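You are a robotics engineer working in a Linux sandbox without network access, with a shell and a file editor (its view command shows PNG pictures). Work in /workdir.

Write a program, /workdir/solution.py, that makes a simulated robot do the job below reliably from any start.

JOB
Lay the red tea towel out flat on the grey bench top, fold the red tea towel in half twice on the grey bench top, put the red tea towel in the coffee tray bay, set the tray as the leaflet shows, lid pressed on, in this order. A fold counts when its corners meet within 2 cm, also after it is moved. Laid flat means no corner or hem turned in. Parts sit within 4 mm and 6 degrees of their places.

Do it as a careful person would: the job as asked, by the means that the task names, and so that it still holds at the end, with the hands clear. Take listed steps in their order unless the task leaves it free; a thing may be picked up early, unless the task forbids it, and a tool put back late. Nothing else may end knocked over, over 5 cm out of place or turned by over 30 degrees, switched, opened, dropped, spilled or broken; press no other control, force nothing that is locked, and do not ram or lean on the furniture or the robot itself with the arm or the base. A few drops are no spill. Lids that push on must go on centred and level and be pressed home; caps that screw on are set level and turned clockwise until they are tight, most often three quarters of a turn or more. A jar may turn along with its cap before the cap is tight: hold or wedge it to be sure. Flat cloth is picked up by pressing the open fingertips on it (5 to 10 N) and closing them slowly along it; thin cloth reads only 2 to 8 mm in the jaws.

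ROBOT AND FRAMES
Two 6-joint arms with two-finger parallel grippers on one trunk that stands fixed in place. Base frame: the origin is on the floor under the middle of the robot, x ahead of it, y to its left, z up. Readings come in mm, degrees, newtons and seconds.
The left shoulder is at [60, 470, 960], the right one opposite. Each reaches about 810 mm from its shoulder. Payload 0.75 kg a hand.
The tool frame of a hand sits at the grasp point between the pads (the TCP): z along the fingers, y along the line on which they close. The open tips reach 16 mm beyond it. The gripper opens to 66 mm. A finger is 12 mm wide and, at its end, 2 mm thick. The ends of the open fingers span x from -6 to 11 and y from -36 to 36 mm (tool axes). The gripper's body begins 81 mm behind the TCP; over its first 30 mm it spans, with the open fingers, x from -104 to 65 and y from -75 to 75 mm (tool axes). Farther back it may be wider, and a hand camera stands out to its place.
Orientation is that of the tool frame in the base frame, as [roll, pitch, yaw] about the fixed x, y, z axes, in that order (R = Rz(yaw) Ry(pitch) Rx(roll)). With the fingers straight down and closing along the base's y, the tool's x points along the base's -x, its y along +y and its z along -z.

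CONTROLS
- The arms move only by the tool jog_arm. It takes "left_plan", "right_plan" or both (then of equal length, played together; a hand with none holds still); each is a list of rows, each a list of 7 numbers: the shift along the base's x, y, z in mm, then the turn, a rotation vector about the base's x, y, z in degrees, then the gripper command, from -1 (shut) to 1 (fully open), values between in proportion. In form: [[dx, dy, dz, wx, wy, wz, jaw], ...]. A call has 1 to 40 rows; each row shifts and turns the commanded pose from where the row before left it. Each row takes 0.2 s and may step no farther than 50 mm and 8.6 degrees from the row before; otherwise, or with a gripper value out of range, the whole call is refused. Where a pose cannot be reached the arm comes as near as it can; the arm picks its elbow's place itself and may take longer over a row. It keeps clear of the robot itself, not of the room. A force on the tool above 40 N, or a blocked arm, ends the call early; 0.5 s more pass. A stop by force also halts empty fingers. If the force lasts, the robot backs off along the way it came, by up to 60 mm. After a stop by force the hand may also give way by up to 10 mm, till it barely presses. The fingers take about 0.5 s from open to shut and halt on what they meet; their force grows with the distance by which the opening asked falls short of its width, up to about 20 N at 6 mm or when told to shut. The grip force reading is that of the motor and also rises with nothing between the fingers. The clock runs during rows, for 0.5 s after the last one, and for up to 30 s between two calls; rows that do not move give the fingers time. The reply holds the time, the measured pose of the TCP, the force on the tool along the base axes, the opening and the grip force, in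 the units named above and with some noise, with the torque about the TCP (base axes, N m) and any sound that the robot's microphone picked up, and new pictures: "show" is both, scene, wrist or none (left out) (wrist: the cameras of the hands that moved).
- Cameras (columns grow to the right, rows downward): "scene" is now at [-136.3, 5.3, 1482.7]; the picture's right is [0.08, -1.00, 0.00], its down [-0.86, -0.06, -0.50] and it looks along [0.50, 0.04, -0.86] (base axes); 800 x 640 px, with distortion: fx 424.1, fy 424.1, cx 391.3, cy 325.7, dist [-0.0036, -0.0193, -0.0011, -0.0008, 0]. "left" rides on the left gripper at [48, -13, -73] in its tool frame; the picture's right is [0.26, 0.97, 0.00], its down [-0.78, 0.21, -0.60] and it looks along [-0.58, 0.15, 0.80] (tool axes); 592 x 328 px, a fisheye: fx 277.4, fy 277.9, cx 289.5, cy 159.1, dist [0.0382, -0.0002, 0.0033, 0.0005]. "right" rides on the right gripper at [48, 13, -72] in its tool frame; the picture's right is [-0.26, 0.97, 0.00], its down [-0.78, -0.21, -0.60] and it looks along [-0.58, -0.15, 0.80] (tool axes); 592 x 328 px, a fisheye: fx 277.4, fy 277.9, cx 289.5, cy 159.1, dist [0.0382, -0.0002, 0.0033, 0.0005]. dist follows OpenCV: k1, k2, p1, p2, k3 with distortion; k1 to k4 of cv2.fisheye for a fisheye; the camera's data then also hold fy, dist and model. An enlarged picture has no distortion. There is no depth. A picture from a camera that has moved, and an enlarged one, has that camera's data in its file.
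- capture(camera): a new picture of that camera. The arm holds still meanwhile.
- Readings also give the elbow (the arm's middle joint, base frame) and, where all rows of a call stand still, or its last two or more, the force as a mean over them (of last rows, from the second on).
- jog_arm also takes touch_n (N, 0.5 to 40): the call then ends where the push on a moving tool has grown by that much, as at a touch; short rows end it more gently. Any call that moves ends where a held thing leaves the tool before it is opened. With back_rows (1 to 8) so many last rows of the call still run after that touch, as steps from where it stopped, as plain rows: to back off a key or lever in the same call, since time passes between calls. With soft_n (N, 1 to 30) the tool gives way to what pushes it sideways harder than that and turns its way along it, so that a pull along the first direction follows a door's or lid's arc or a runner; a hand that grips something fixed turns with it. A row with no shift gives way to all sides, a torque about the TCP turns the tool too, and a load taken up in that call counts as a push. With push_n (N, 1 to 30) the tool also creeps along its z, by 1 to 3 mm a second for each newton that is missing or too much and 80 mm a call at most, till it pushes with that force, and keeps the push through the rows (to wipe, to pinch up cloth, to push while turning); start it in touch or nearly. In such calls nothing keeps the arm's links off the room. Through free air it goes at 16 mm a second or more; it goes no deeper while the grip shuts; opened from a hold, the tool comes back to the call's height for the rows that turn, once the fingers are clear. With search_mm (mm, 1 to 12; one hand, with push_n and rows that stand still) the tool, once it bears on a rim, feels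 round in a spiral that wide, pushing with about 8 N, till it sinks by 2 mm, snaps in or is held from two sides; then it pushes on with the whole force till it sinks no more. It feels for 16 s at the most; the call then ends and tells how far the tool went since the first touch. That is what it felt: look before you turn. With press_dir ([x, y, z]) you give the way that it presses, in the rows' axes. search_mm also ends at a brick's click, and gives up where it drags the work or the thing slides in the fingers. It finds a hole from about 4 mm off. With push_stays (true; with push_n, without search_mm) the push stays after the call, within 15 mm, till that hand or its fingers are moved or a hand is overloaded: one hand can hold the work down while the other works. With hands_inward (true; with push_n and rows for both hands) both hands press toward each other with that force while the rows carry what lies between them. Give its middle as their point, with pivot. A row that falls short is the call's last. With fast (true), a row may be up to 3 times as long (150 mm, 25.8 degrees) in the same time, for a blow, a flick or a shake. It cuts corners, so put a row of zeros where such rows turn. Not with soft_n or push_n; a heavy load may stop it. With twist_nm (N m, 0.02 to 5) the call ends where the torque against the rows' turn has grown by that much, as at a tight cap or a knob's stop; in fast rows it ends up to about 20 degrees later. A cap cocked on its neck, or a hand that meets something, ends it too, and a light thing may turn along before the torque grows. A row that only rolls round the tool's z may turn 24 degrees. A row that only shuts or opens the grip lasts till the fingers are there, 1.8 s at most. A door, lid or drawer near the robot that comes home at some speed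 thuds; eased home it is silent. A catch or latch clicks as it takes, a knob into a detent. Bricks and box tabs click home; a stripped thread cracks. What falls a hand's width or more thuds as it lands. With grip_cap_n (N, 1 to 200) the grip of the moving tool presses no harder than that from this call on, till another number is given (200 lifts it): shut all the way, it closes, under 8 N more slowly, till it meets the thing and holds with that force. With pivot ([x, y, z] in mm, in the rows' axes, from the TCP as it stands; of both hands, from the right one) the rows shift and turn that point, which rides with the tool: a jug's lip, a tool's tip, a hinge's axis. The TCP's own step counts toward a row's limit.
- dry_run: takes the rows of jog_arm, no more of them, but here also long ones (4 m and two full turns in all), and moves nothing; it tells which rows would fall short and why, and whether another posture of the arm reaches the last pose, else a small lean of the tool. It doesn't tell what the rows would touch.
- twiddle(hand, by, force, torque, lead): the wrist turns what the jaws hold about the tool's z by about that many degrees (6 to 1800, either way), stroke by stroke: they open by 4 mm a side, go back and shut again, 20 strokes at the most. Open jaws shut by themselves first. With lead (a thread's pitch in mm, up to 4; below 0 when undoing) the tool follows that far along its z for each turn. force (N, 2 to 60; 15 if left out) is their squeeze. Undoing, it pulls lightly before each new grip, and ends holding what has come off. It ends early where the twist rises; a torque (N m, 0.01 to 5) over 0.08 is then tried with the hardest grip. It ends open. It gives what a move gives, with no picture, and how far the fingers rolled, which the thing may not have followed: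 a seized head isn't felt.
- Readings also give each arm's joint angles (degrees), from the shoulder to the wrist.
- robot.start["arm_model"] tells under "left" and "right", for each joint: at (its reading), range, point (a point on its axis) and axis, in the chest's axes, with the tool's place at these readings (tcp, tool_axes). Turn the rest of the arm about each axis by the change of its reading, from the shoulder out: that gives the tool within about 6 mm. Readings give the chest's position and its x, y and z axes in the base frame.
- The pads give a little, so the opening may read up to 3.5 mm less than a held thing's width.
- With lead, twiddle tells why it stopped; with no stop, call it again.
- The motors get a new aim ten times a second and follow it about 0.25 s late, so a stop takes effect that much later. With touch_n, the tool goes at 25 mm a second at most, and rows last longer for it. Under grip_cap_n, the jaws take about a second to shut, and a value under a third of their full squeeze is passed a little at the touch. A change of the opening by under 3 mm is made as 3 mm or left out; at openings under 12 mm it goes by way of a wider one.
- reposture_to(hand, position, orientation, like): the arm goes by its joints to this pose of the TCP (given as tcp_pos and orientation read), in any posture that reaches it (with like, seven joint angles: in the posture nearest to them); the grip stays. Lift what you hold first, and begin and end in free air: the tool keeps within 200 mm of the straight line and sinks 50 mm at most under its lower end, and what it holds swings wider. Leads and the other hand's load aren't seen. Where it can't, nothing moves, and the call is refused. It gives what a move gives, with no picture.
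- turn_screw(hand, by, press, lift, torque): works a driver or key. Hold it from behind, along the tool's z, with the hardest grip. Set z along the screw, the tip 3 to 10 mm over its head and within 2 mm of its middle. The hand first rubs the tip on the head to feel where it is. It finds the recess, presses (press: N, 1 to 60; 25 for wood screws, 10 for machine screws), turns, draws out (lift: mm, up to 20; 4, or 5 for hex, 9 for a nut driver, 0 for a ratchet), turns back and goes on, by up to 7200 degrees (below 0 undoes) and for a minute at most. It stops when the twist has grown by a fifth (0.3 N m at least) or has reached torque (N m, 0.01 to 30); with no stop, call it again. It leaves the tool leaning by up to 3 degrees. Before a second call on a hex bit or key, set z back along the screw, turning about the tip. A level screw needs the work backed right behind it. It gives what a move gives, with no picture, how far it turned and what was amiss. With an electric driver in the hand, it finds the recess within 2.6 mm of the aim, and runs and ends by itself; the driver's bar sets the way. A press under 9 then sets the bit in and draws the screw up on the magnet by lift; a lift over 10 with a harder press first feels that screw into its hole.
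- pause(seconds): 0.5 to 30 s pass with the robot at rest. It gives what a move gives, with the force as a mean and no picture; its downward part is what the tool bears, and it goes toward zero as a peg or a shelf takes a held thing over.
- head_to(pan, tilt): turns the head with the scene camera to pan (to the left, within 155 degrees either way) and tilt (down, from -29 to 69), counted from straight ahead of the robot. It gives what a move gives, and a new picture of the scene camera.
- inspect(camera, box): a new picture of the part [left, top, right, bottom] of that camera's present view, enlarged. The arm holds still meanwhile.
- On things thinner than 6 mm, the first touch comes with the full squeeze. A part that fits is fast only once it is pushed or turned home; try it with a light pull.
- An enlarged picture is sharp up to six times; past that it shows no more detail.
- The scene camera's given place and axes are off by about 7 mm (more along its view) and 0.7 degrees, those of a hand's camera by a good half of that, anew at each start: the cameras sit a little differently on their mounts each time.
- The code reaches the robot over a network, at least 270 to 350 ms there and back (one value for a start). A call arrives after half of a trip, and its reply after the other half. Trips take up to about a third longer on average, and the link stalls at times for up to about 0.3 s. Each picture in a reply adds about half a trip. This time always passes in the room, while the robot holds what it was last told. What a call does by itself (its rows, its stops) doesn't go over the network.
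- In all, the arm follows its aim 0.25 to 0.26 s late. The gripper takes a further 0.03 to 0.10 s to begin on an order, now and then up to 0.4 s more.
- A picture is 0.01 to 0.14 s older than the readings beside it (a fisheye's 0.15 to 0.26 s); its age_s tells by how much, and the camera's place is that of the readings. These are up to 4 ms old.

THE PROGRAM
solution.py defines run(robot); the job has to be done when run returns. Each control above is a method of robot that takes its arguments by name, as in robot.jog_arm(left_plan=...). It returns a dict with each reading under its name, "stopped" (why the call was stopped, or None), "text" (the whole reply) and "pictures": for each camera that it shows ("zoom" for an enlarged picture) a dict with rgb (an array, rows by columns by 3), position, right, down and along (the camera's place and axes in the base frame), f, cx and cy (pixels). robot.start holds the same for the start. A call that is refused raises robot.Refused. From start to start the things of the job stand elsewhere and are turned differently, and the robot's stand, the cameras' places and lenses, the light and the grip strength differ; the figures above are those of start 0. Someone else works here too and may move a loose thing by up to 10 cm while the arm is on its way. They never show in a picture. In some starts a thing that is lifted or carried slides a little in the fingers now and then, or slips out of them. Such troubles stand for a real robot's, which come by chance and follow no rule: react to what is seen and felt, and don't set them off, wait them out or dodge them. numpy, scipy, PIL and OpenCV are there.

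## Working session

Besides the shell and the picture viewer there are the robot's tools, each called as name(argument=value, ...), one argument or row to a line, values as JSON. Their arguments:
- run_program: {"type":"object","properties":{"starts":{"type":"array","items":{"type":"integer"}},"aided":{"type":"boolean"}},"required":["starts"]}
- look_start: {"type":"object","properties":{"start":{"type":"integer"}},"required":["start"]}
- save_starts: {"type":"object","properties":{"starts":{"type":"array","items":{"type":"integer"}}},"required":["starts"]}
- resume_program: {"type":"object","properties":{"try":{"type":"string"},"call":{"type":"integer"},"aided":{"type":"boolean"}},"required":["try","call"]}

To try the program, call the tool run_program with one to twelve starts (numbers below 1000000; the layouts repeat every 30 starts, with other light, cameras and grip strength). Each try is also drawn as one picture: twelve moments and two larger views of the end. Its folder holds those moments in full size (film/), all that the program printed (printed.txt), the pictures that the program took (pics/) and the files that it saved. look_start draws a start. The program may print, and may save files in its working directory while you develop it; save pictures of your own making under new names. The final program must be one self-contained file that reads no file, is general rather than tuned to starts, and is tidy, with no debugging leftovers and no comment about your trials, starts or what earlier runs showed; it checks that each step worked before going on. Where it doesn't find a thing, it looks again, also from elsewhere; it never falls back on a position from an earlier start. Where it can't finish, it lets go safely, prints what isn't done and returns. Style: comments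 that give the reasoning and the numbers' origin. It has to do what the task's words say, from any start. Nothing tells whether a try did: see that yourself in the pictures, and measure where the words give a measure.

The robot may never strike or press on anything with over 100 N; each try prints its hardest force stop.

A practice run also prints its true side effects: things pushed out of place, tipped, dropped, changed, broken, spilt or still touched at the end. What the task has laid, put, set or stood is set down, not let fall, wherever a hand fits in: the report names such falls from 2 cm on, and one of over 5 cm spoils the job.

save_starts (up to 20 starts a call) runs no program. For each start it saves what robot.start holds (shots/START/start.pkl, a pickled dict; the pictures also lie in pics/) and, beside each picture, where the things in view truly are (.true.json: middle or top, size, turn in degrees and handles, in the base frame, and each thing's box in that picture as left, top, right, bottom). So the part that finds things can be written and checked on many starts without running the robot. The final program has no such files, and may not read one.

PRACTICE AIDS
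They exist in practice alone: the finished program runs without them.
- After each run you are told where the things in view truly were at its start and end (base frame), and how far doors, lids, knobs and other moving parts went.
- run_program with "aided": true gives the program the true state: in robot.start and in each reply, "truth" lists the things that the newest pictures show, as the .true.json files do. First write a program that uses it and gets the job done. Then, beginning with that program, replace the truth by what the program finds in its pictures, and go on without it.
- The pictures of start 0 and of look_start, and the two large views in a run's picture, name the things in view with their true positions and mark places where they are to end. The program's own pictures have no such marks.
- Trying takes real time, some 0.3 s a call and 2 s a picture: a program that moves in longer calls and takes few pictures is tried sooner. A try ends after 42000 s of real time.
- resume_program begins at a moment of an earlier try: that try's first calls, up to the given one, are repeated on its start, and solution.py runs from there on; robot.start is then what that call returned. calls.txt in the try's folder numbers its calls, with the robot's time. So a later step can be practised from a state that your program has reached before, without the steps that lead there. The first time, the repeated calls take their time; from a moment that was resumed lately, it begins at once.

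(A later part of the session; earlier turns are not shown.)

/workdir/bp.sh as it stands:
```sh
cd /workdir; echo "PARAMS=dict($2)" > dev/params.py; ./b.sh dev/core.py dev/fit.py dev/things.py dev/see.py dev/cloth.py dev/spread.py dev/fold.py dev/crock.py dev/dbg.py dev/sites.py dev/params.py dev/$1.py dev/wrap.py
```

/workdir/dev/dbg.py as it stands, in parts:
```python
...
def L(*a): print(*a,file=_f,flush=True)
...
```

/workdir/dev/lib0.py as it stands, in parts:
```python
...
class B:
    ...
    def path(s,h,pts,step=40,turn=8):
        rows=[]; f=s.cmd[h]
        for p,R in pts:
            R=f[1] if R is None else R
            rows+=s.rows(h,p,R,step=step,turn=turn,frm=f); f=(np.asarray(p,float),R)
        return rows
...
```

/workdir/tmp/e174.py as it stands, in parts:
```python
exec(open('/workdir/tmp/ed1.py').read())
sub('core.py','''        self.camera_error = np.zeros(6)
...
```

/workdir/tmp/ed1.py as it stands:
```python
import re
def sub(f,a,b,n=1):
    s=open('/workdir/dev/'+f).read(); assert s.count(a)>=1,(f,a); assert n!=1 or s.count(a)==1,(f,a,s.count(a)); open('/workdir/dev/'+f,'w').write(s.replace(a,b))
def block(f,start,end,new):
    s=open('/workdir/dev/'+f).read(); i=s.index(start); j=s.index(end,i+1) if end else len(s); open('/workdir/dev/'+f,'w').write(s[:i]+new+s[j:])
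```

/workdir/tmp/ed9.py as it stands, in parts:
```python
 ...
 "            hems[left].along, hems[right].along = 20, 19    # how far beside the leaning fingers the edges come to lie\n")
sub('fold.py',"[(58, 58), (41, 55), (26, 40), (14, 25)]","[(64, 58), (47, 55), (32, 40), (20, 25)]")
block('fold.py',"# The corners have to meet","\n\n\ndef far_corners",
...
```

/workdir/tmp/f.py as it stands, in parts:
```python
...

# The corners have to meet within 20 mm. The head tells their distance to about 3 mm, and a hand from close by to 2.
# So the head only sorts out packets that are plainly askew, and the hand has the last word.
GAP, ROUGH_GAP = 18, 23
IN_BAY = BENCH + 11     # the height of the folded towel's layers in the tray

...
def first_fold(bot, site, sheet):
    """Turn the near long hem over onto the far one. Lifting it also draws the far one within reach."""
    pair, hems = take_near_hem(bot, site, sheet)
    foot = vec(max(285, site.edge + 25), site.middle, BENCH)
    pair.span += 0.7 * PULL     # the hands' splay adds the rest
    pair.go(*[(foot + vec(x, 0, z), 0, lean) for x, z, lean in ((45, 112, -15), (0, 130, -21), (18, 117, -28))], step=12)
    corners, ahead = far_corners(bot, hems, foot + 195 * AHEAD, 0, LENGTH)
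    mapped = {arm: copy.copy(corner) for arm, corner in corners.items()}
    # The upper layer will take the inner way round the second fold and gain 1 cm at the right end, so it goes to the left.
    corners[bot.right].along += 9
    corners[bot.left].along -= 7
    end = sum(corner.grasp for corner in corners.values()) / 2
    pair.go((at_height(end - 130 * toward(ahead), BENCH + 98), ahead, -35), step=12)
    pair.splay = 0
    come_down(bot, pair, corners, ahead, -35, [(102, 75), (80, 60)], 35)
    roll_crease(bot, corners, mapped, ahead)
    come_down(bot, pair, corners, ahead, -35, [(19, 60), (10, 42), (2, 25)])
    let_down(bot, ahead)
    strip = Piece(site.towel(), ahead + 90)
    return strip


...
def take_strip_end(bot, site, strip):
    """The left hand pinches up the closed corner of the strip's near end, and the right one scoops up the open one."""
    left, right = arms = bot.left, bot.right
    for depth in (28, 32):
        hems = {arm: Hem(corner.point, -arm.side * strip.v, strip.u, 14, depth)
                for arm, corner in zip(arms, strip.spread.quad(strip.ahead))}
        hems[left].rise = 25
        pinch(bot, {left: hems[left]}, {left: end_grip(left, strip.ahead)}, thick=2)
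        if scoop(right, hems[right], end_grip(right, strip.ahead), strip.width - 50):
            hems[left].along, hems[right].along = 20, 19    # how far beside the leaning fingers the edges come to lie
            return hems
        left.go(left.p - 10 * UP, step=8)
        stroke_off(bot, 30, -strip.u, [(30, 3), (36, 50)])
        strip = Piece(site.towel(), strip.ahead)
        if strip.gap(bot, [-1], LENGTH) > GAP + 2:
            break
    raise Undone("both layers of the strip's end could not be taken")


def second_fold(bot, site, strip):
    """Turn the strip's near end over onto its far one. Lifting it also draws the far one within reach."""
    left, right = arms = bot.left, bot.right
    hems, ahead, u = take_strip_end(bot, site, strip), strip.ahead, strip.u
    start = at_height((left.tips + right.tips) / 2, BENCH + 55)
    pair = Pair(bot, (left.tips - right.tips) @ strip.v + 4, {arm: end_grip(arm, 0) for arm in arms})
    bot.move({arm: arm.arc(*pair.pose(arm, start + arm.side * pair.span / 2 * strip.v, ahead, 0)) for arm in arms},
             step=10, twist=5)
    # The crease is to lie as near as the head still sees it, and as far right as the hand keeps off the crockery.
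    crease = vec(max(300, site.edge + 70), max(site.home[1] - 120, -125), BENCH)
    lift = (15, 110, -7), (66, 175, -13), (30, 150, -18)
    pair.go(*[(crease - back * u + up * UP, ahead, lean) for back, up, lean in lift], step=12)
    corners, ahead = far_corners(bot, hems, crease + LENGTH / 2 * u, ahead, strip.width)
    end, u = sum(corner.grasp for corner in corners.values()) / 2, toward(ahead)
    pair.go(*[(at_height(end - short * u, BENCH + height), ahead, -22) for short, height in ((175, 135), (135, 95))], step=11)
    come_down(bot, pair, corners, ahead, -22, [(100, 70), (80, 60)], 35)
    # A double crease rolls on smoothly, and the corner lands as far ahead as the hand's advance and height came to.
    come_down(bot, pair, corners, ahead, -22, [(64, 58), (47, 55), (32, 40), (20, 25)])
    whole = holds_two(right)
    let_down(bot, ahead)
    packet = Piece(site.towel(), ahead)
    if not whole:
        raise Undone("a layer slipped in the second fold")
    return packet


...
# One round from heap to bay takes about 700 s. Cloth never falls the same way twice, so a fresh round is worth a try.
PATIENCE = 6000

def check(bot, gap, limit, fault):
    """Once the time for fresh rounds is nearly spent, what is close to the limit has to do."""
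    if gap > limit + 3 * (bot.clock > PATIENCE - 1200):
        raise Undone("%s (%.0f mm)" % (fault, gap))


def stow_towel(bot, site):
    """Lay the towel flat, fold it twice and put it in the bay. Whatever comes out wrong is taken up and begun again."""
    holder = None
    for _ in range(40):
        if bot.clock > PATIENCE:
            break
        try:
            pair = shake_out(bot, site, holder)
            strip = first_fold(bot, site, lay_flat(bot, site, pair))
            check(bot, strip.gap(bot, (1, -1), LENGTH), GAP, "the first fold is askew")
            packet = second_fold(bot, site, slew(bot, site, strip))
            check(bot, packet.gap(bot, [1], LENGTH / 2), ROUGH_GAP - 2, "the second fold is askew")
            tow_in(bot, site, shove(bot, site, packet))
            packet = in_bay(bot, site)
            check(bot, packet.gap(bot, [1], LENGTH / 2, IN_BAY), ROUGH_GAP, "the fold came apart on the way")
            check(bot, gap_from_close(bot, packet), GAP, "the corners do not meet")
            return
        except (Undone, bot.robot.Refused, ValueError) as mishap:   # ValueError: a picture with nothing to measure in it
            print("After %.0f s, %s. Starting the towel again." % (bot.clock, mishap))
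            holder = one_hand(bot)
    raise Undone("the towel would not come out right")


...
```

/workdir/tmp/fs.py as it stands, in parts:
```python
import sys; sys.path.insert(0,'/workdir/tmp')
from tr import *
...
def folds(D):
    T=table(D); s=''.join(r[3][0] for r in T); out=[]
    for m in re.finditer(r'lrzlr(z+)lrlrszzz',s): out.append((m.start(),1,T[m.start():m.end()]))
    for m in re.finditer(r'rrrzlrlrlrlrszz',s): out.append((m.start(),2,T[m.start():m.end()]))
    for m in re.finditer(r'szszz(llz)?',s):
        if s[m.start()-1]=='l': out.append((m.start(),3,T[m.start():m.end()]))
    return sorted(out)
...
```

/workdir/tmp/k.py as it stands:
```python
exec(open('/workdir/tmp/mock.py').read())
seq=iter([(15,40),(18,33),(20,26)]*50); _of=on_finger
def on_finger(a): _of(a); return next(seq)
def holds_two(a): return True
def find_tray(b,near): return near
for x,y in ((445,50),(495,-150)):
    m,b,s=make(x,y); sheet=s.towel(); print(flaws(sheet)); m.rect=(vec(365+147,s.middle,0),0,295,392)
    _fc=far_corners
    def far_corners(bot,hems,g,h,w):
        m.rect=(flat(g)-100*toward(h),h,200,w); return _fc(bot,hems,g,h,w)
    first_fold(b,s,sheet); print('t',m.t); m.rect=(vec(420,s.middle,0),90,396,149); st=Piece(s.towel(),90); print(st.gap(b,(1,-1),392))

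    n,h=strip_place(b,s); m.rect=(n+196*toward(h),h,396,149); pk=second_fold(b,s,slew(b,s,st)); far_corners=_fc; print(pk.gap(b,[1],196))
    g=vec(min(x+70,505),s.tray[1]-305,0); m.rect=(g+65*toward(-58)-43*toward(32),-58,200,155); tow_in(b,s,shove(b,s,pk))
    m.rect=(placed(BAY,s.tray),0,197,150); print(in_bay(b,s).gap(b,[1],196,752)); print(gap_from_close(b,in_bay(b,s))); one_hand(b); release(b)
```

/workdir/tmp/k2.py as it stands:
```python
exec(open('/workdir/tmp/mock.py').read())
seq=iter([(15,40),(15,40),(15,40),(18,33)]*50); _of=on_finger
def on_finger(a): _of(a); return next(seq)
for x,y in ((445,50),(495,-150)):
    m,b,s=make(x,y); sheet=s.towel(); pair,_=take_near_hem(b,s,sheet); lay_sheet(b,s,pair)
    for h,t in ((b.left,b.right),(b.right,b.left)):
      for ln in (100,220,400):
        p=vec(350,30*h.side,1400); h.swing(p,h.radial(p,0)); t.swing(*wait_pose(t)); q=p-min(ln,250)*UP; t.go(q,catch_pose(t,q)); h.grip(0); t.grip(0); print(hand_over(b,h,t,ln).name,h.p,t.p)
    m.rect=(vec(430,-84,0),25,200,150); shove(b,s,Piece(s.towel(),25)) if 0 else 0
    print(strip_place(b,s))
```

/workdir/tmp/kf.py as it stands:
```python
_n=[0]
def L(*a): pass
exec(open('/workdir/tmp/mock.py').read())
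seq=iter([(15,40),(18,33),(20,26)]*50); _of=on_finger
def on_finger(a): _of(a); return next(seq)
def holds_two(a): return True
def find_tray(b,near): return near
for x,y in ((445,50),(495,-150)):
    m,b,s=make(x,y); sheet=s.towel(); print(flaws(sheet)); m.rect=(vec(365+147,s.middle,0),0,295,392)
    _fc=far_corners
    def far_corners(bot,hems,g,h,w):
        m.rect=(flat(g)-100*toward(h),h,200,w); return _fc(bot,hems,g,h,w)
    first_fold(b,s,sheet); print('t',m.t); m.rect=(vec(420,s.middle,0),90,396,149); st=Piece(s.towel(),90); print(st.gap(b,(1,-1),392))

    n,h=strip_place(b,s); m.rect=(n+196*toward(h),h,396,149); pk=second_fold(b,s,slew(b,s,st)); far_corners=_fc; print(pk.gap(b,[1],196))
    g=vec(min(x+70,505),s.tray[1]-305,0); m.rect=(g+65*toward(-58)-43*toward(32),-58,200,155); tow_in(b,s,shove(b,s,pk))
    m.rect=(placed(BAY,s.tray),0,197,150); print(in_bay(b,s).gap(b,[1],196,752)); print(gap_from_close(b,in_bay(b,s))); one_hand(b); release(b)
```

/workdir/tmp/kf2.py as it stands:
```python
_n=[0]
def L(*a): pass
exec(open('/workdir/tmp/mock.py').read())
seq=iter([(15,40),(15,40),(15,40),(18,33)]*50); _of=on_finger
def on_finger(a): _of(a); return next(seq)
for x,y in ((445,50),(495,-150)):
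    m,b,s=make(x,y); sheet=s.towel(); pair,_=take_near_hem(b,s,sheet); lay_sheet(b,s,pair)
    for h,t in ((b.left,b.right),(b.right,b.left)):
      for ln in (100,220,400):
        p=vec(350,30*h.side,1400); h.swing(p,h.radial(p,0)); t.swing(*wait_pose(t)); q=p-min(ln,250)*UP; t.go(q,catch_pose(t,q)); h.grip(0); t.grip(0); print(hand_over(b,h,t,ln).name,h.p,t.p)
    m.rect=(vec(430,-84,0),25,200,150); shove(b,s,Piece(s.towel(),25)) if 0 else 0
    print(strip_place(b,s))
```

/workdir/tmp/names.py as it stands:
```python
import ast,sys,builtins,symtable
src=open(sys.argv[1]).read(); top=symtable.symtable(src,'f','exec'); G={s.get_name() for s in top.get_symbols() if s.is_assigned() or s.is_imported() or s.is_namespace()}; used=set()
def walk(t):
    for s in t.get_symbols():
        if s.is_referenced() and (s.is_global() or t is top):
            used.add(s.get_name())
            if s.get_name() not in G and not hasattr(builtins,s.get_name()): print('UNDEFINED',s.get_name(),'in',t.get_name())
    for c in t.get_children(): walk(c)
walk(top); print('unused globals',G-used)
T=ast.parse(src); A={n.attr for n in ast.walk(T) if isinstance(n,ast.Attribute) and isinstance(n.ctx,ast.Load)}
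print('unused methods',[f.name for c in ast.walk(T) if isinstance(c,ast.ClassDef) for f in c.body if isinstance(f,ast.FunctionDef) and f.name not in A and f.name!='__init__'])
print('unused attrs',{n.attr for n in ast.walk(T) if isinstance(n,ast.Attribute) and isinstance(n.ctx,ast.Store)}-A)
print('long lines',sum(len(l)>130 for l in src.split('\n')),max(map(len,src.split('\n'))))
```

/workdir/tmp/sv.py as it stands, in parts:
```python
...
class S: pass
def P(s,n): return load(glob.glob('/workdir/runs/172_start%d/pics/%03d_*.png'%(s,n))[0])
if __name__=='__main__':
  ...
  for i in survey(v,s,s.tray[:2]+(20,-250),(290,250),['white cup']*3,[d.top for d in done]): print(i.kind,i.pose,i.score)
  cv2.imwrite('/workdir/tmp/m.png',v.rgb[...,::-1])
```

```bash
cd /workdir; diff dev/fold_170.py dev/fold_171.py | grep -v '#D' | head -50; echo ------; diff dev/fold_171.py dev/fold_172.py | grep -v '#D'; diff dev/spread_171.py dev/spread_172.py | grep -v '#D'; for r in 170 171; do echo $r; grep -h "FOLD1\|FOLD2\|BAY UV" runs/${r}_*/log.txt | cut -c1-110; done
```

```text
61a62
>     pair.span += 0.7 * PULL     # the hands' splay adds the rest
94,95c95,96
<         local = abs((np.vstack([leaflet, tray]) - near - LENGTH / 2 * toward(ahead)) @ about_z(ahead))[:, :2] - (LENGTH / 2, WIDTH / 4)
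<         gaps = (np.where(local.max(1) > 0, np.hypot(*local.clip(0).T), local.max(1)).min(), left[0] - site.edge, right[0] - 330,
---
>         off = abs(local(np.vstack([leaflet, tray]), place)[:, :2] - (LENGTH / 2, 0)) - (LENGTH / 2, WIDTH / 4)
>         gaps = (np.where(off.max(1) > 0, np.hypot(*off.clip(0).T), off.max(1)).min(), left[0] - site.edge, right[0] - 330,
212c213,214
<     goal[0] = min(goal[0], 505)     # as far as an upright pinch reaches
---
>     while goal[0] > 505 or dist(goal, bot.left.shoulder) > 565:     # as far as an upright pinch reaches
>         goal -= 5 * toward(-10)
------
106,109c106,111
<     middle, half = near + LENGTH / 2 * toward(ahead), LENGTH / 2 - 40
<     drag(bot, {arm: [strip.middle + t * (middle - strip.middle)    # drawn apart a little, so that it stays smooth
<                      + arm.side * (half + 3 * (t > 0)) * toward(strip.ahead + t * (ahead - strip.ahead)) for t in np.linspace(0, 1, 10)]
<                for arm in (bot.left, bot.right)})
---
>     middle = near + LENGTH / 2 * toward(ahead)
> 
>     def spot(arm, t):
>         half = LENGTH / 2 - 40 + 3 * (t > 0)    # drawn apart a little, it stays smooth
>         return strip.middle + t * (middle - strip.middle) + arm.side * half * toward(strip.ahead + t * (ahead - strip.ahead))
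>     drag(bot, {arm: [spot(arm, t) for t in np.linspace(0, 1, 10)] for arm in (bot.left, bot.right)})
149c151,152
<         hems = {arm: Hem(corner.point, -arm.side * strip.v, strip.u, 14, depth) for arm, corner in zip(arms, strip.spread.quad(strip.ahead))}
---
>         hems = {arm: Hem(corner.point, -arm.side * strip.v, strip.u, 14, depth)
>                 for arm, corner in zip(arms, strip.spread.quad(strip.ahead))}
171c174,175
<     bot.move({arm: arm.arc(*pair.pose(arm, start + arm.side * pair.span / 2 * strip.v, ahead, 0)) for arm in arms}, step=10, twist=5)
---
>     bot.move({arm: arm.arc(*pair.pose(arm, start + arm.side * pair.span / 2 * strip.v, ahead, 0)) for arm in arms},
>              step=10, twist=5)
175c179,180
<     pair.go(*[(crease - back * u + up * UP, ahead, lean) for back, up, lean in ((15, 110, -7), (66, 175, -13), (30, 150, -18))], step=12)
---
>     lift = (15, 110, -7), (66, 175, -13), (30, 150, -18)
>     pair.go(*[(crease - back * u + up * UP, ahead, lean) for back, up, lean in lift], step=12)
233c238,239
<     arm.move(over(75, 50, 65, -49), over(40, 75, 65, -39), over(-30, 76, 55, -18), over(-60, 70, 42, -8), over(-81, 64, 32, 0), step=10)
---
>     arm.move(over(75, 50, 65, -49), over(40, 75, 65, -39), over(-30, 76, 55, -18), over(-60, 70, 42, -8),
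>              over(-81, 64, 32, 0), step=10)
117,118c117,118
<     x, y, z = holder.tips
<     holder.go(*reaching(holder, vec(x, min(y, 380), max(z, 1020)), holder.R), step=25)   # away from the bench's end, in case it slips
---
>     x, y, z = holder.tips   # it is lifted away from the bench's end, in case it slips
>     holder.go(*reaching(holder, vec(x, min(y, 380), max(z, 1020)), holder.R), step=25)
207c207
<     sides = [LENGTH - dist(a.point, b.point), LENGTH - dist(c.point, d.point), WIDTH - dist(a.point, c.point), WIDTH - dist(b.point, d.point)]
---
>     sides = [due - dist(p.point, q.point) for due, p, q in ((LENGTH, a, b), (LENGTH, c, d), (WIDTH, a, c), (WIDTH, b, d))]
225,226c225,226
<     drag(bot, {arm: np.linspace((a + b) / 2 + 120 * u + arm.side * 150 * unit(a - b), vec(365 + 120, site.middle + arm.side * 153, 0), 10)
<                for arm in (left, right)})
---
>     drag(bot, {arm: np.linspace((a + b) / 2 + 120 * u + arm.side * 150 * unit(a - b),
>                                 vec(365 + 120, site.middle + arm.side * 153, 0), 10) for arm in (left, right)})
233,234c233
<     tips, R = at_height(left.tips + 18 * u + 20 * v, BENCH + 58), leaning(leaning(down(ahead + 180), -v, 30), -u, 12)
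---
>     tips, R = at_height(left.tips + 2 * u + 20 * v, BENCH + 58), leaning(leaning(down(ahead + 180), -v, 30), -u, 12)
240c239,240
<     bot.move({left: [(left.p + 70 * UP + 30 * v, None)] * 2, right: [(right.p + 20 * UP, None), reaching(right, tips, R)]}, step=12)
---
>     bot.move({left: [(left.p + 70 * UP + 30 * v, None)] * 2,
>               right: [(right.p + 20 * UP, None), reaching(right, tips, R)]}, step=12)
170
226 FOLD1 t=432 485,260,1 477,-119,1 477,-126,4 478,261,2 top 14 open 0.51 GAP 7.0 8.0
289 FOLD2 t=565 UV (0 0 1) (-11 2 6) (0 1 3) (2 6 2) top 26 MAX 14
330 BAY UV (0 0 7) (-7 -1 12) (2 1 9) (3 6 8) top 25 MAX 12
284 FOLD1 t=566 493,244,3 455,-147,11 458,-142,5 499,240,3 top 15 open 0.51 GAP 7.0 8.0
345 FOLD2 t=699 UV (-10 -9 3) (0 0 1) (-14 -6 8) (-11 -14 1) top 31 MAX 17
387 BAY UV (-1 3 9) (8 12 9) (-6 8 12) (0 0 7) top 31 MAX 16
429 FOLD1 t=850 468,212,14 473,-169,3 466,-187,1 484,203,7 top 20 open 0.51 GAP 19.0 20.0
227 FOLD1 t=421 479,-130,3 485,259,3 488,258,1 482,-123,3 top 11 open 0.50 GAP 4.0 8.0
288 FOLD2 t=548 UV (4 5 3) (-0 2 3) (0 0 1) (-5 11 6) top 31 MAX 13
329 BAY UV (4 5 9) (-0 3 9) (0 0 7) (-2 3 11) top 25 MAX 7
319 FOLD1 t=612 485,-203,3 491,187,3 491,186,1 485,-207,1 top 8 open 0.51 GAP 2.0 4.0
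380 FOLD2 t=741 UV (-5 0 4) (2 1 3) (0 0 1) (-6 4 6) top 16 MAX 9
422 BAY UV (-10 4 10) (1 2 8) (0 0 7) (-10 6 12) top 24 MAX 13
481 FOLD1 t=902 479,224,2 490,-165,1 421,-169,5 406,224,7 top 10 open 0.51 GAP 69.0 73.0
273 FOLD1 t=488 490,178,6 505,-211,3 506,-209,1 495,175,2 top 10 open 0.51 GAP 3.0 7.0
334 FOLD2 t=618 UV (1 2 7) (8 9 6) (-4 3 8) (0 0 1) top 30 MAX 13
309 FOLD1 t=619 482,229,1 454,-157,2 457,-157,4 479,231,2 top 10 open 0.52 GAP 4.0 4.0
370 FOLD2 t=753 UV (0 0 1) (-21 -11 5) (-18 -14 3) (1 2 3) top 19 MAX 26
583 FOLD1 t=1168 511,246,1 481,-140,1 475,-145,3 511,232,3 top 13 open 0.51 GAP 8.0 14.0
644 FOLD2 t=1302 UV (0 0 1) (-13 -3 6) (-1 -0 3) (-13 -0 3) top 32 MAX 14
347 FOLD1 t=693 479,254,1 476,-137,1 476,-137,3 480,252,4 top 8 open 0.53 GAP 2.0 4.0
408 FOLD2 t=822 UV (0 0 1) (-8 -9 4) (5 -3 4) (-2 -1 2) top 35 MAX 15
450 BAY UV (0 0 7) (-7 -8 12) (5 -4 12) (-2 1 9) top 32 MAX 12
365 FOLD1 t=711 498,273,2 475,-118,9 484,-111,8 495,273,3 top 17 open 0.52 GAP 3.0 11.0
428 FOLD2 t=843 UV (0 0 1) (-8 5 6) (-8 2 4) (2 4 2) top 19 MAX 11
470 BAY UV (0 0 7) (-14 9 11) (-15 7 10) (1 6 9) top 34 MAX 18
171
```

```bash
cd /workdir; time python3 tmp/fs.py 172 2>&1 | cut -c1-120
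```

```text
60 F1 1507 len 398 x 152 L   10( 1.0  3.0 ) R    5( 5.5  3.0 ) over [24, 35] rolls 6
60      F2 1566 len 200 x 159   26( 2.0  4.0 )
60 F1 2312 len 403 x 154 L   23( 4.0  1.5 ) R    8( 8.0  0.0 ) over [22, 33] rolls 4
61 F1  701 len 394 x 148 L    5( 1.5  1.5 ) R    6( 4.0  0.5 ) over [35, 19] rolls 5
61      F2  760 len 199 x 159    8( 4.0  1.5 )
61           B  801 len 194 x 149    5( 0.0  0.0 )   11( 9.5  1.0 ) 807
62 F1  402 len 395 x 150 L    4( 1.0  0.0 ) R    2( 0.0  2.5 ) over [19, 18] rolls 7
62      F2  462 len 197 x 169   33(19.0  0.0 )
62 F1  936 len 394 x 147 L   72( 0.0 74.5 ) R   59( 0.0 58.0 ) over [32, 30] rolls 5
62 F1 1570 len 396 x 154 L   19( 0.0 10.0 ) R   23(21.0  6.5 ) over [43, 26] rolls 5
62 F1 1848 len 395 x 151 L   12( 0.0  0.0 ) R    3( 0.0  1.5 ) over [31, 27] rolls 5
62      F2 1920 len 195 x 168   10(10.0  0.0 )
62           B 1959 len 188 x 158   17( 0.0  2.5 )   14(13.0  0.5 ) 1965
63 F1  335 len 393 x 149 L    6( 0.0  0.0 ) R   10( 3.0  5.0 ) over [41, 30] rolls 2
63      F2  438 len 199 x 162    8( 1.5  0.0 )
63           B  479 len 194 x 159    6( 0.5  4.5 )   28(18.0  5.5 ) 485
63 F1 1324 len 394 x 151 L    6( 1.0  5.5 ) R    4( 2.0  3.0 ) over [34, 33] rolls 8
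63      F2 1384 len 194 x 156   58(58.0  1.0 )
63 F1 2280 len 396 x 148 L    9( 0.0  0.0 ) R   12( 9.0  7.0 ) over [43, 24] rolls 7
63      F2 2340 len 197 x 157    7(11.5  1.0 )
63           B 2379 len 197 x 154   23(15.0 21.0 ) False 2380
63 F1 2591 len 394 x 151 L   18( 1.0 14.0 ) R    6( 8.0  0.0 ) over [27, 27] rolls 7
63      F2 2648 len 185 x 164    7( 7.5  1.0 )
63           B 2687 len 184 x 155   19( 8.5 13.5 )   18(11.0 12.5 ) 2693
64 F1  839 len 396 x 152 L    9( 2.5  5.5 ) R    4( 0.5  0.0 ) over [26, 31] rolls 4
64      F2  900 len 199 x 165   19( 0.0  0.0 )
64           B  939 len 197 x 152   18( 0.5  1.5 )   12( 9.0  0.5 ) 945
65 F1  434 len 400 x 153 L    3( 4.0  2.0 ) R    8( 3.5  0.0 ) over [32, 33] rolls 8
65      F2  494 len 202 x 163   19(15.0  1.0 )
65           B  536 len 200 x 157   20(18.0 13.0 )   25(23.0  4.0 ) 542
65 F1  954 len 400 x 153 L    3( 0.0  1.0 ) R    7( 5.0  3.5 ) over [33, 31] rolls 6
65      F2 1013 len 201 x 161   17( 4.5  0.0 )
65           B 1052 len 202 x 155   12( 9.5  1.0 )   15(12.0  2.0 ) 1058
66 F1 1157 len 398 x 154 L    1( 2.0  0.0 ) R   17( 7.0  4.5 ) over [21, 36] rolls 11
66      F2 1214 len 197 x 161   17( 0.0  0.0 )
66           B 1255 len 199 x 155   12(11.0 10.0 )   13(12.5  1.0 ) 1261
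67 F1 1931 len 388 x 146 L   12( 1.0 13.5 ) R   11(13.0  0.5 ) over [27, 31] rolls 10
67      F2 1989 len 198 x 158   16( 9.5  2.5 )
67           B 2028 len 196 x 157   13(14.5  5.5 )   18(20.5  0.0 ) 2034
67 F1 2461 len 392 x 149 L   38( 1.0 36.5 ) R   14(12.0  3.5 ) over [7, 35] rolls 7
67 F1 2880 len 396 x 152 L    9( 0.0  6.5 ) R   11( 3.5  6.0 ) over [24, 34] rolls 7
67      F2 2940 len 201 x 158   21(11.5  1.0 )
67           B 2981 len 202 x 157   10( 0.0 13.5 )   27(29.0  9.0 ) 2987
68 F1  327 len 398 x 152 L   12( 1.5  7.5 ) R    8( 4.0  2.0 ) over [39, 28] rolls 6
68      F2  387 len 197 x 160   70(69.5  7.0 )
68 F1  911 len 401 x 144 L   58(11.0 56.0 ) R   51( 0.0 48.0 ) over [35, 35] rolls 2
68 F1 1191 len 395 x 156 L    8( 2.0  8.5 ) R    4( 0.5  4.0 ) over [18, 31] rolls 8
68      F2 1250 len 188 x 159   57(56.5  5.0 )
68 F1 1635 len 395 x 153 L    3( 2.0  3.0 ) R    2( 2.0  1.5 ) over [17, 30] rolls 8
68      F2 1692 len 197 x 167   11(10.5  4.5 )
68           B 1731 len 197 x 158    5( 8.0  2.0 )   17(12.0  1.0 ) 1737
69 F1  355 len 399 x 149 L   21( 1.0 14.0 ) R   22( 8.0  0.0 ) over [23, 34] rolls 11
69 F1  838 len 392 x 150 L   11( 2.5  0.0 ) R    7( 3.0  2.0 ) over [28, 30] rolls 7
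69      F2  899 len 200 x 151   65(64.5  3.0 )
69 F1 2703 len 393 x 148 L   11( 0.0  1.5 ) R   11( 5.5  0.0 ) over [31, 28] rolls 8
69      F2 2760 len 197 x 162   31(16.5  1.5 )
70 F1  244 len 392 x 154 L   18( 0.0  9.0 ) R    6( 2.5  2.0 ) over [30, 28] rolls 7
70 F1  860 len 396 x 152 L   11( 3.5  4.5 ) R   23( 7.5 10.0 ) over [27, 34] rolls 10
70 F1 1235 len 399 x 152 L   15( 0.5  0.0 ) R   31( 6.0  0.0 ) over [26, 22] rolls 9
70 F1 3150 len 393 x 150 L   40( 9.5 39.5 ) R   33( 5.5 33.0 ) over [13, 21] rolls 5
71 F1  247 len 404 x 154 L    3( 3.0  1.5 ) R    3( 1.5  0.0 ) over [23, 29] rolls 6
71      F2  308 len 199 x 167   11(11.5  1.0 )
71           B  349 len 197 x 151   12(12.0  0.0 )   17(16.5  2.0 ) 355
real	0m14.838s
user	0m14.675s
sys	0m0.520s
```

```bash
cd /workdir; cat > tmp/f2b.py <<'E'
import sys; sys.path.insert(0,'/workdir/tmp')
from fs import *
rows=[]
for s,t in ((63,1384),(68,387),(68,1250),(69,899),(62,462),(69,2760)):
    for _,k,T in folds('/workdir/runs/172_start%d'%s):
        if k==2 and abs(T[-2][2]-t)<5:
            ims=[cv2.resize(cv2.imread(T[i][4]),(330,230)) for i in (3,5,10,11,13)]
            cv2.putText(ims[0],'%d %d'%(s,T[0][0]),(5,20),0,.6,(255,255,255),2)
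            rows.append(np.hstack(ims))
cv2.imwrite('/workdir/tmp/m.png',np.vstack(rows))
E
python3 tmp/f2b.py
```

```text
(no output)
```

View /workdir/tmp/m.png

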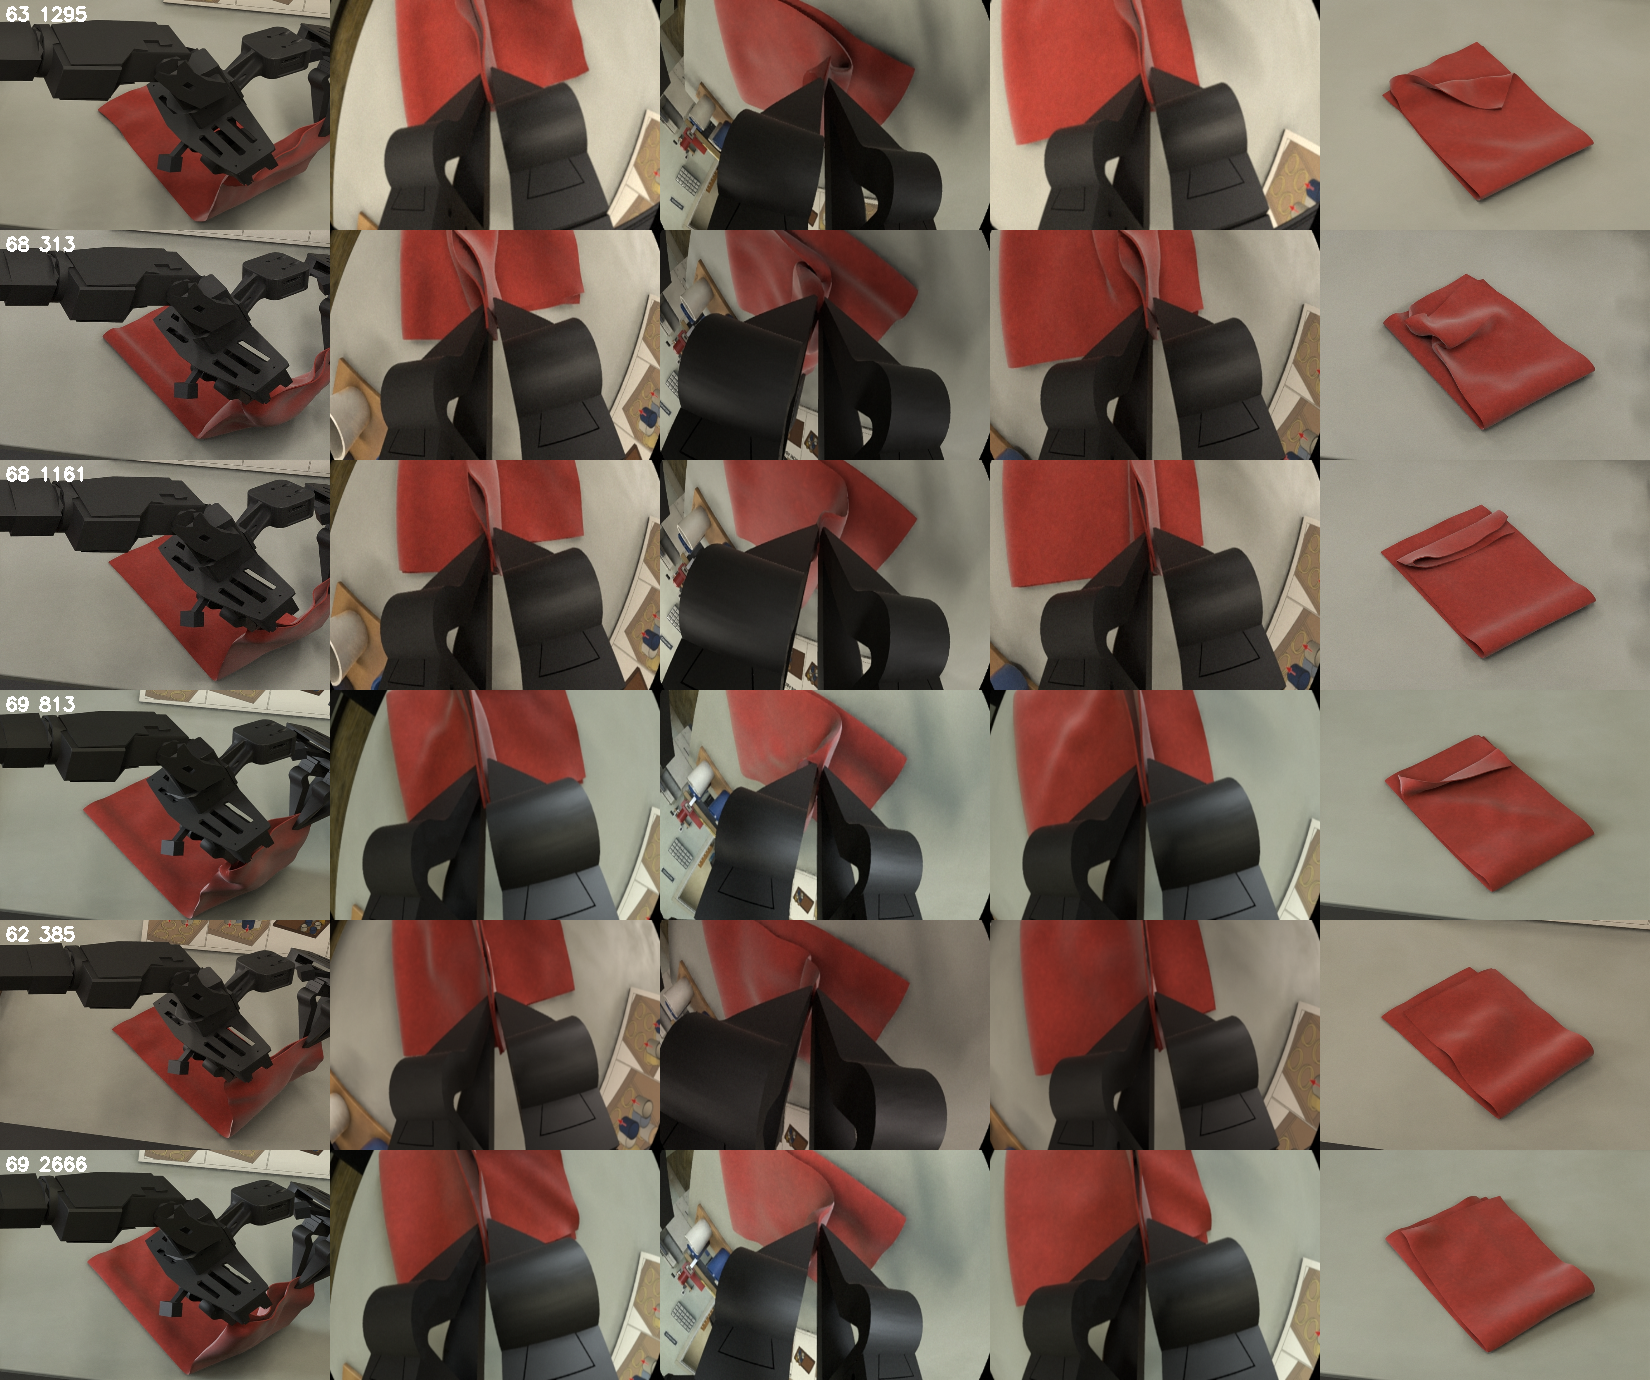

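```bash
cd /workdir; cat > tmp/f2b.py <<'E'
import sys; sys.path.insert(0,'/workdir/tmp')
from fs import *
rows=[]
for s,t in ((60,1566),(61,760),(62,1920),(63,438),(63,2340),(63,2648),(64,900),(65,494),(65,1013),(66,1214),(67,1989),(67,2940),(68,1692),(71,308)):
    for _,k,T in folds('/workdir/runs/172_start%d'%s):
        if k==2 and abs(T[-2][2]-t)<5:
            ims=[cv2.resize(cv2.imread(T[10][4])[:170,170:440],(270,200)),cv2.resize(cv2.imread(T[11][4])[:170,170:440],(270,200)),cv2.resize(cv2.imread(T[13][4])[80:580,80:720],(270,200))]
            cv2.putText(ims[0],'%d %d'%(s,t),(5,20),0,.6,(255,255,255),2)
            rows.append(np.hstack(ims))
cv2.imwrite('/workdir/tmp/m.png',np.vstack([np.hstack(rows[i:i+2]) for i in range(0,14,2)]))
E
python3 tmp/f2b.py; grep -h -B1 "FOLD2" runs/170_*/log.txt | grep piece; grep -n -A32 "^class Hem" dev/see.py | cut -c1-150
```

```text
   piece [382.8 -45.9] 47  199 x 157 fill 0.967
   piece [373.  -21.8] 48  200 x 161 fill 0.923
   piece [380.2 -29.4] 51  198 x 159 fill 0.955
   piece [397.  -65.7] 42  198 x 157 fill 0.965
   piece [458.3 -70.9] 31  202 x 157 fill 0.941
   piece [407.2 -74.2] 44  200 x 163 fill 0.975
   piece [394. -69.] 40  198 x 160 fill 0.956
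   piece [401.4 -73.7] 50  196 x 168 fill 0.940
   piece [399.6 -52.8] 43  202 x 161 fill 0.958
119:class Hem:
120-    """Where to pinch a hem: `along` mm from its corner, the inner finger `depth` mm onto the cloth."""
121-
122-    # How far the hand follows the inner finger in closing (0 to 1), how high it then rises (mm), how hard it presses (N).
123-    sweep, rise, push = 1, 30, 6
124-
125-    def __init__(self, corner, leg, other_leg, along=22, depth=24):
126-        self.corner, self.leg, self.other_leg = flat(corner), unit(flat(leg)), unit(flat(other_leg))
127-        self.inward = np.cross(UP, self.leg) * np.sign(np.cross(UP, self.leg) @ self.other_leg)
128-        self.along, self.depth = along, depth
129-        self.shift = np.zeros(3)    # from where the head saw it to where the hand does
130-
131-    width = property(lambda self: self.depth + 13)
132-    spot = property(lambda self: self.corner + self.along * self.leg + (self.depth - self.width / 2) * self.inward)
133-    grasp = property(lambda self: self.corner + self.along * self.leg + self.depth * self.inward)
134-
135-    def align(self, view, reach, level=lambda p: BENCH + 2):
136-        """Move the corner to where a picture shows it; `level` gives the bench's height in that camera's frame."""
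137-        wedge = grid(self.corner, self.leg, self.other_leg, 80, 80)
138-        off = grid(np.zeros(2), vec(1, 0), vec(0, 1), 80, 80)
139-        seen = sample(view, votes(view), wedge + np.multiply.outer(level(wedge), UP))
140-        gain = seen[::-1, ::-1].cumsum(0).cumsum(1)[::-1, ::-1] - 0.1 * (off * off).sum(-1)
141-        best = np.unravel_index(np.argmax(np.where(abs(off).max(-1) <= reach, gain, -np.inf)), gain.shape)
142-        shift = wedge[best] - self.corner
143-        self.corner, self.shift = wedge[best], self.shift + shift
144-        return shift
145-
146-    def to_crease(self, view):
147-        """How far inward from the corner the cloth ends, as it shows against the bench."""
148-        band = grid(self.corner + 40 * self.leg + 200 * self.inward + (BENCH + 2) * UP, self.inward, self.leg, 100, 15)
149-        return 100 + int(np.argmax(sample(view, votes(view), band).sum(1).cumsum()))
150-
151-
```

View /workdir/tmp/m.png

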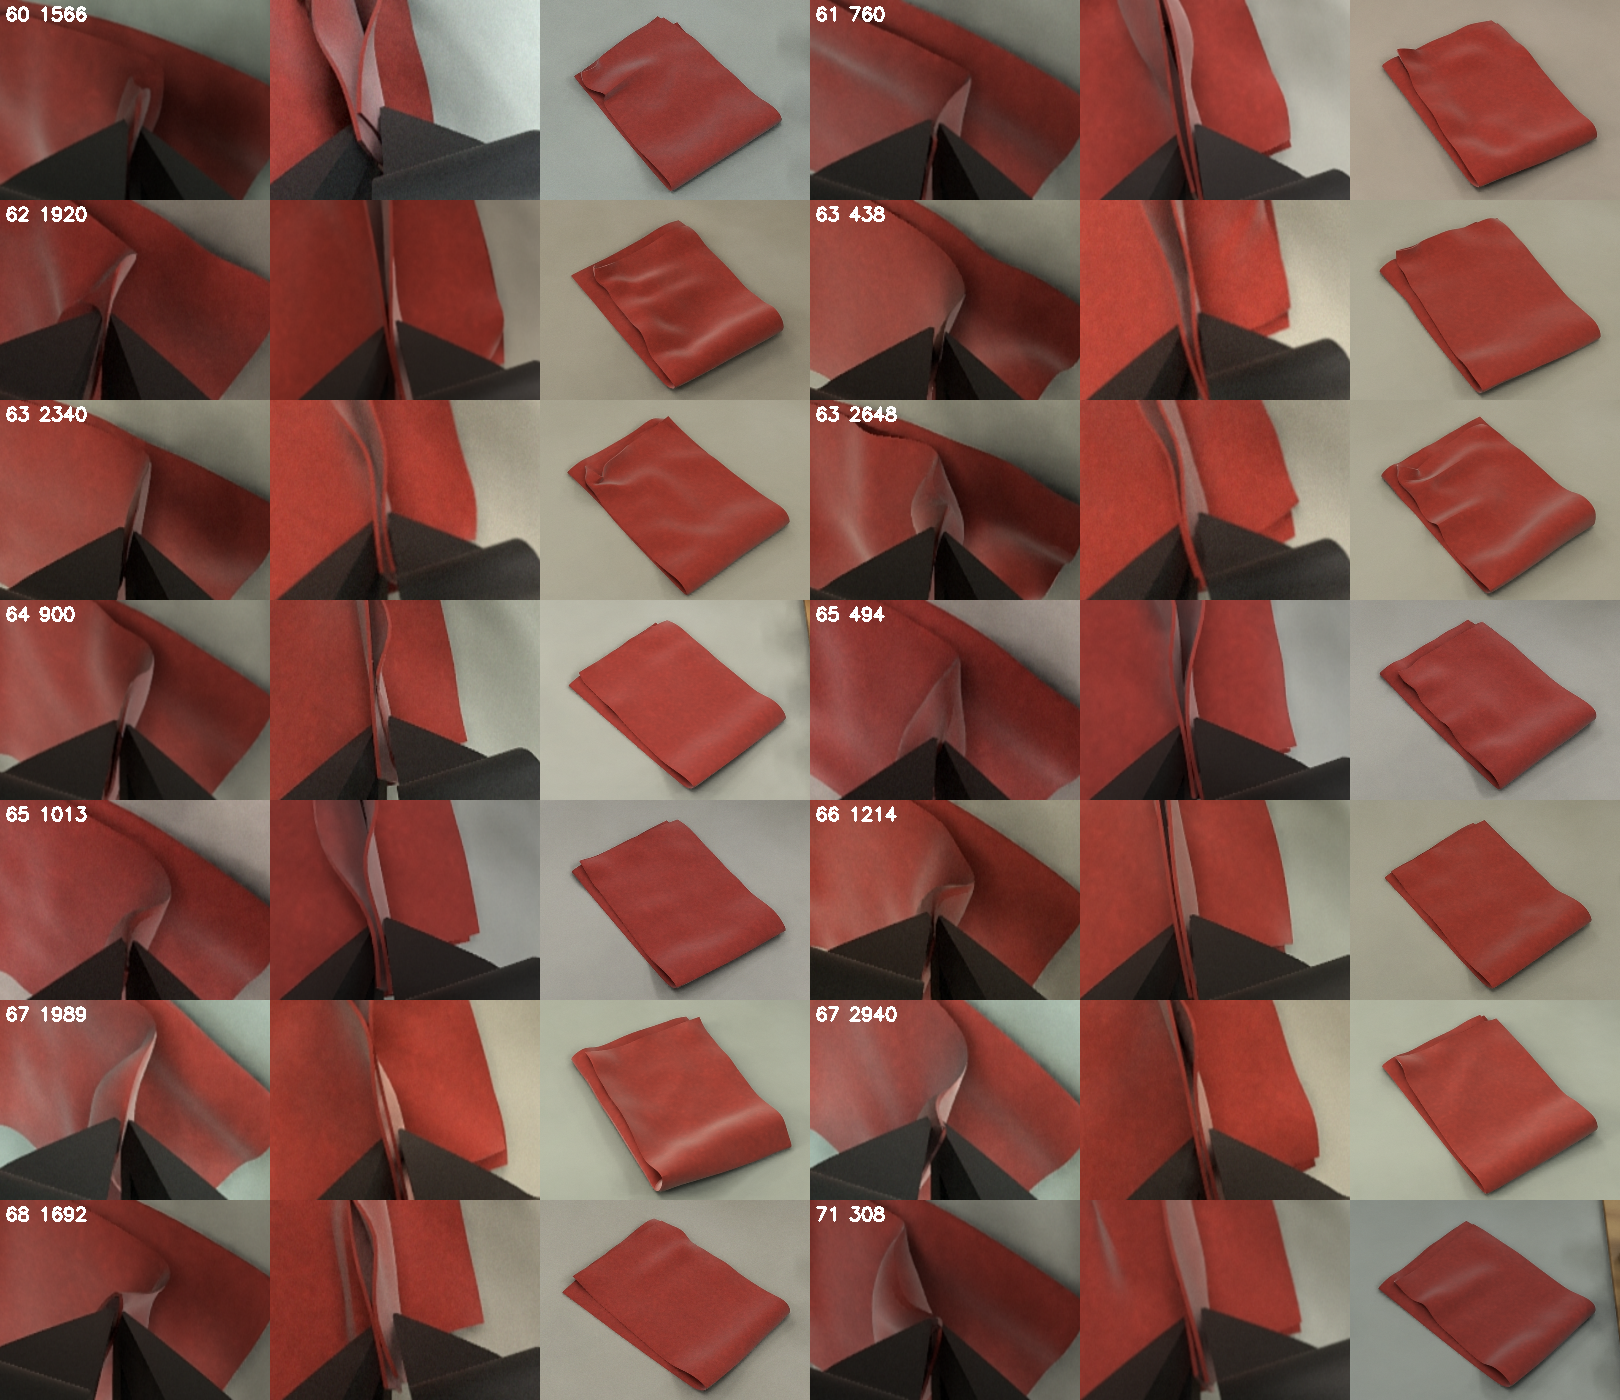

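```bash
cd /workdir; cat > tmp/e175.py <<'E'
exec(open('/workdir/tmp/ed1.py').read())
sub('fold.py','''# The corners have to meet within 20 mm. The head tells their distance to about 3 mm, and a hand from close by to 2.
# So the head only sorts out packets that are plainly askew, and the hand has the last word.
GAP, ROUGH_GAP = 18, 23
''','''# The corners have to meet within 20 mm, and a picture tells their distance to about 3.5 mm.
# The checks on the way only sort out folds that are plainly askew; those in the bay have the last word.
GAP, ROUGH_GAP = 16.5, 21
''')
sub('fold.py','LENGTH) > GAP + 2:','LENGTH) > ROUGH_GAP:')
sub('fold.py','corners[bot.right].along += 9','corners[bot.right].along += 7')
sub('fold.py','corners[bot.left].along -= 7','corners[bot.left].along -= 5')
sub('fold.py','= 20, 19    #','= 12, 21    #')
sub('fold.py','[(64, 58), (47, 55), (32, 40), (20, 25)]','[(58, 58), (41, 55), (26, 40), (14, 25)]')
sub('main.py','PATIENCE = 6000','PATIENCE = 10000')
sub('main.py','''    """Once the time for fresh rounds is nearly spent, what is close to the limit has to do."""
    if gap > limit + 3 * (bot.clock > PATIENCE - 1200):''','''    """The less time is left for fresh rounds, the more a doubtful fold is worth keeping."""
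    if gap > limit + np.interp(bot.clock, (PATIENCE / 2, PATIENCE), (0, 5)):''')
sub('main.py','range(40)','range(80)')
sub('main.py','LENGTH), GAP, "the first','LENGTH), ROUGH_GAP - 3, "the first')
sub('main.py','ROUGH_GAP - 2, "the second','ROUGH_GAP, "the second')
sub('main.py','IN_BAY), ROUGH_GAP, "the fold came','IN_BAY), GAP, "the fold came')
E
python3 tmp/e175.py; grep -n "def check\|check=" -A3 dev/dbg.py dev/sites.py | cut -c1-200; grep -n "CHECK" dev/*.py | cut -c1-150 | head -3; ./final.sh tmp/f.py; (timeout 250 python3 tmp/kf.py 2>&1 | tail -8) & (timeout 250 python3 tmp/kf2.py 2>&1 | tail -8) & wait
```

```text
dev/dbg.py:93:def checked(b,v,c,u,w,ends,gap):
dev/dbg.py-94-    C=corners(b); C=C[np.argsort(np.linalg.norm(C-c,axis=1))]; C=C[:2] if dist(C[2],c)>300 else C; _k[0]+=1
dev/dbg.py-95-    L(_n[0],'   CHECK %.0f true %.0f (%.0f %.0f z%.0f)'%(gap,np.linalg.norm(C[:,None]-C,axis=2).max(),np.ptp(C@u),np.ptp(C@w),np.ptp(C[:,2])),*['%d,%d'%e for e in ends])
dev/dbg.py-96-    pickle.dump((v.__dict__,C,c,u,w),open('check%03d.pkl'%_n[0],'wb'))
dev/dbg.py:95:    L(_n[0],'   CHECK %.0f true %.0f (%.0f %.0f z%.0f)'%(gap,np.linalg.norm(C[:,None]-C,axis=2).max(),np.ptp(C@u),np.ptp(C@w),np.ptp(C[:
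  2247  15130 110472 tmp/f.py
unused globals {'ring', 'run'}
unused methods []
unused attrs set()
long lines 0 130
   LIMIT 1 left ('body', array([ 199., -170.,  782.])) [ 367. -114.  784.]
right [ 310.41214872  189.01285921 1262.69946445] [ 381.12886479  -65.25158988 1319.75995836]
right [ 306.51303622  179.27574227 1280.62531092] [ 381.60610085  -57.81737631 1310.92426057]
right [ 301.16898326  175.58587256 1295.51080124] [ 378.3366747   -55.92694134 1319.89976235]
left [ 309.65785212 -185.97790472 1262.66409046] [ 380.96870323   65.47332239 1327.39061136]
left [ 306.51061594 -179.27602168 1280.62377226] [ 381.60609402   57.81738201 1310.92427299]
left [ 301.16898428 -175.58587244 1295.51080363] [ 378.3366747    55.92694134 1319.89976235]
(array([370., -30.,   0.]), np.float64(25.0))
   LIMIT 1 right ('body', array([ 199., -223.,  809.])) [ 331. -159.  805.]
   LIMIT 1 left ('body', array([193.,  38., 798.])) [325. 144. 796.]
   LIMIT 1 left ('body', array([201.,  -5., 805.])) [356. -75. 810.]
t 174.59999999999982
0.5502165895174524
0.8553020751807531
0.9394968841157114
0.26967314902367917
```

```bash
cd /workdir; python3 - <<'E'
exec(open('/workdir/tmp/ed1.py').read())
sub('main.py','''worth keeping."""
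''','''worth keeping."""
    L(_n[0],'  CHECK %.0f'%gap,fault[:16]) #D
''')
E
./bp.sh main "T=1300"; (timeout 250 python3 tmp/k.py 2>&1 | tail -4) & (timeout 250 python3 tmp/k2.py 2>&1 | tail -4) & wait; python3 tmp/names.py solution.py; tail -12 solution.py
```

```text
built
left [ 309.7 -186.  1262.7] [ 381.    65.5 1327.4]
left [ 306.5 -179.3 1280.6] [ 381.6   57.8 1310.9]
left [ 301.2 -175.6 1295.5] [ 378.3   55.9 1319.9]
(array([370., -30.,   0.]), np.float64(25.0))
   piece [486.9 467.9] 0  195 x 148 fill 0.997
   ends [89.6 68. ] [ 89.6 -80.2]
468    CHECK 0 true 0 (0 0 z0) 0,0 0,0
0.25918046920951143
unused globals {'ring', 'crease', 'dbg', 'drawn', 'draw', 'snap', 'look', 'resumed', 'near'}
unused methods []
unused attrs {'bias'}
long lines 23 1133
            steps[0][1](bot, site)
            steps.pop(0)
    except (Undone, robot.Refused) as mishap:
        print("Stopped: %s. Not done: %s." % (mishap, "; ".join(name for name, _ in steps)))
        release(bot)
_run=run
def run(robot):
    P.update(PARAMS)
    try: _run(robot)
    except Cut: L('CUT')
    except Exception:
        import traceback; L(traceback.format_exc()[-900:])
```

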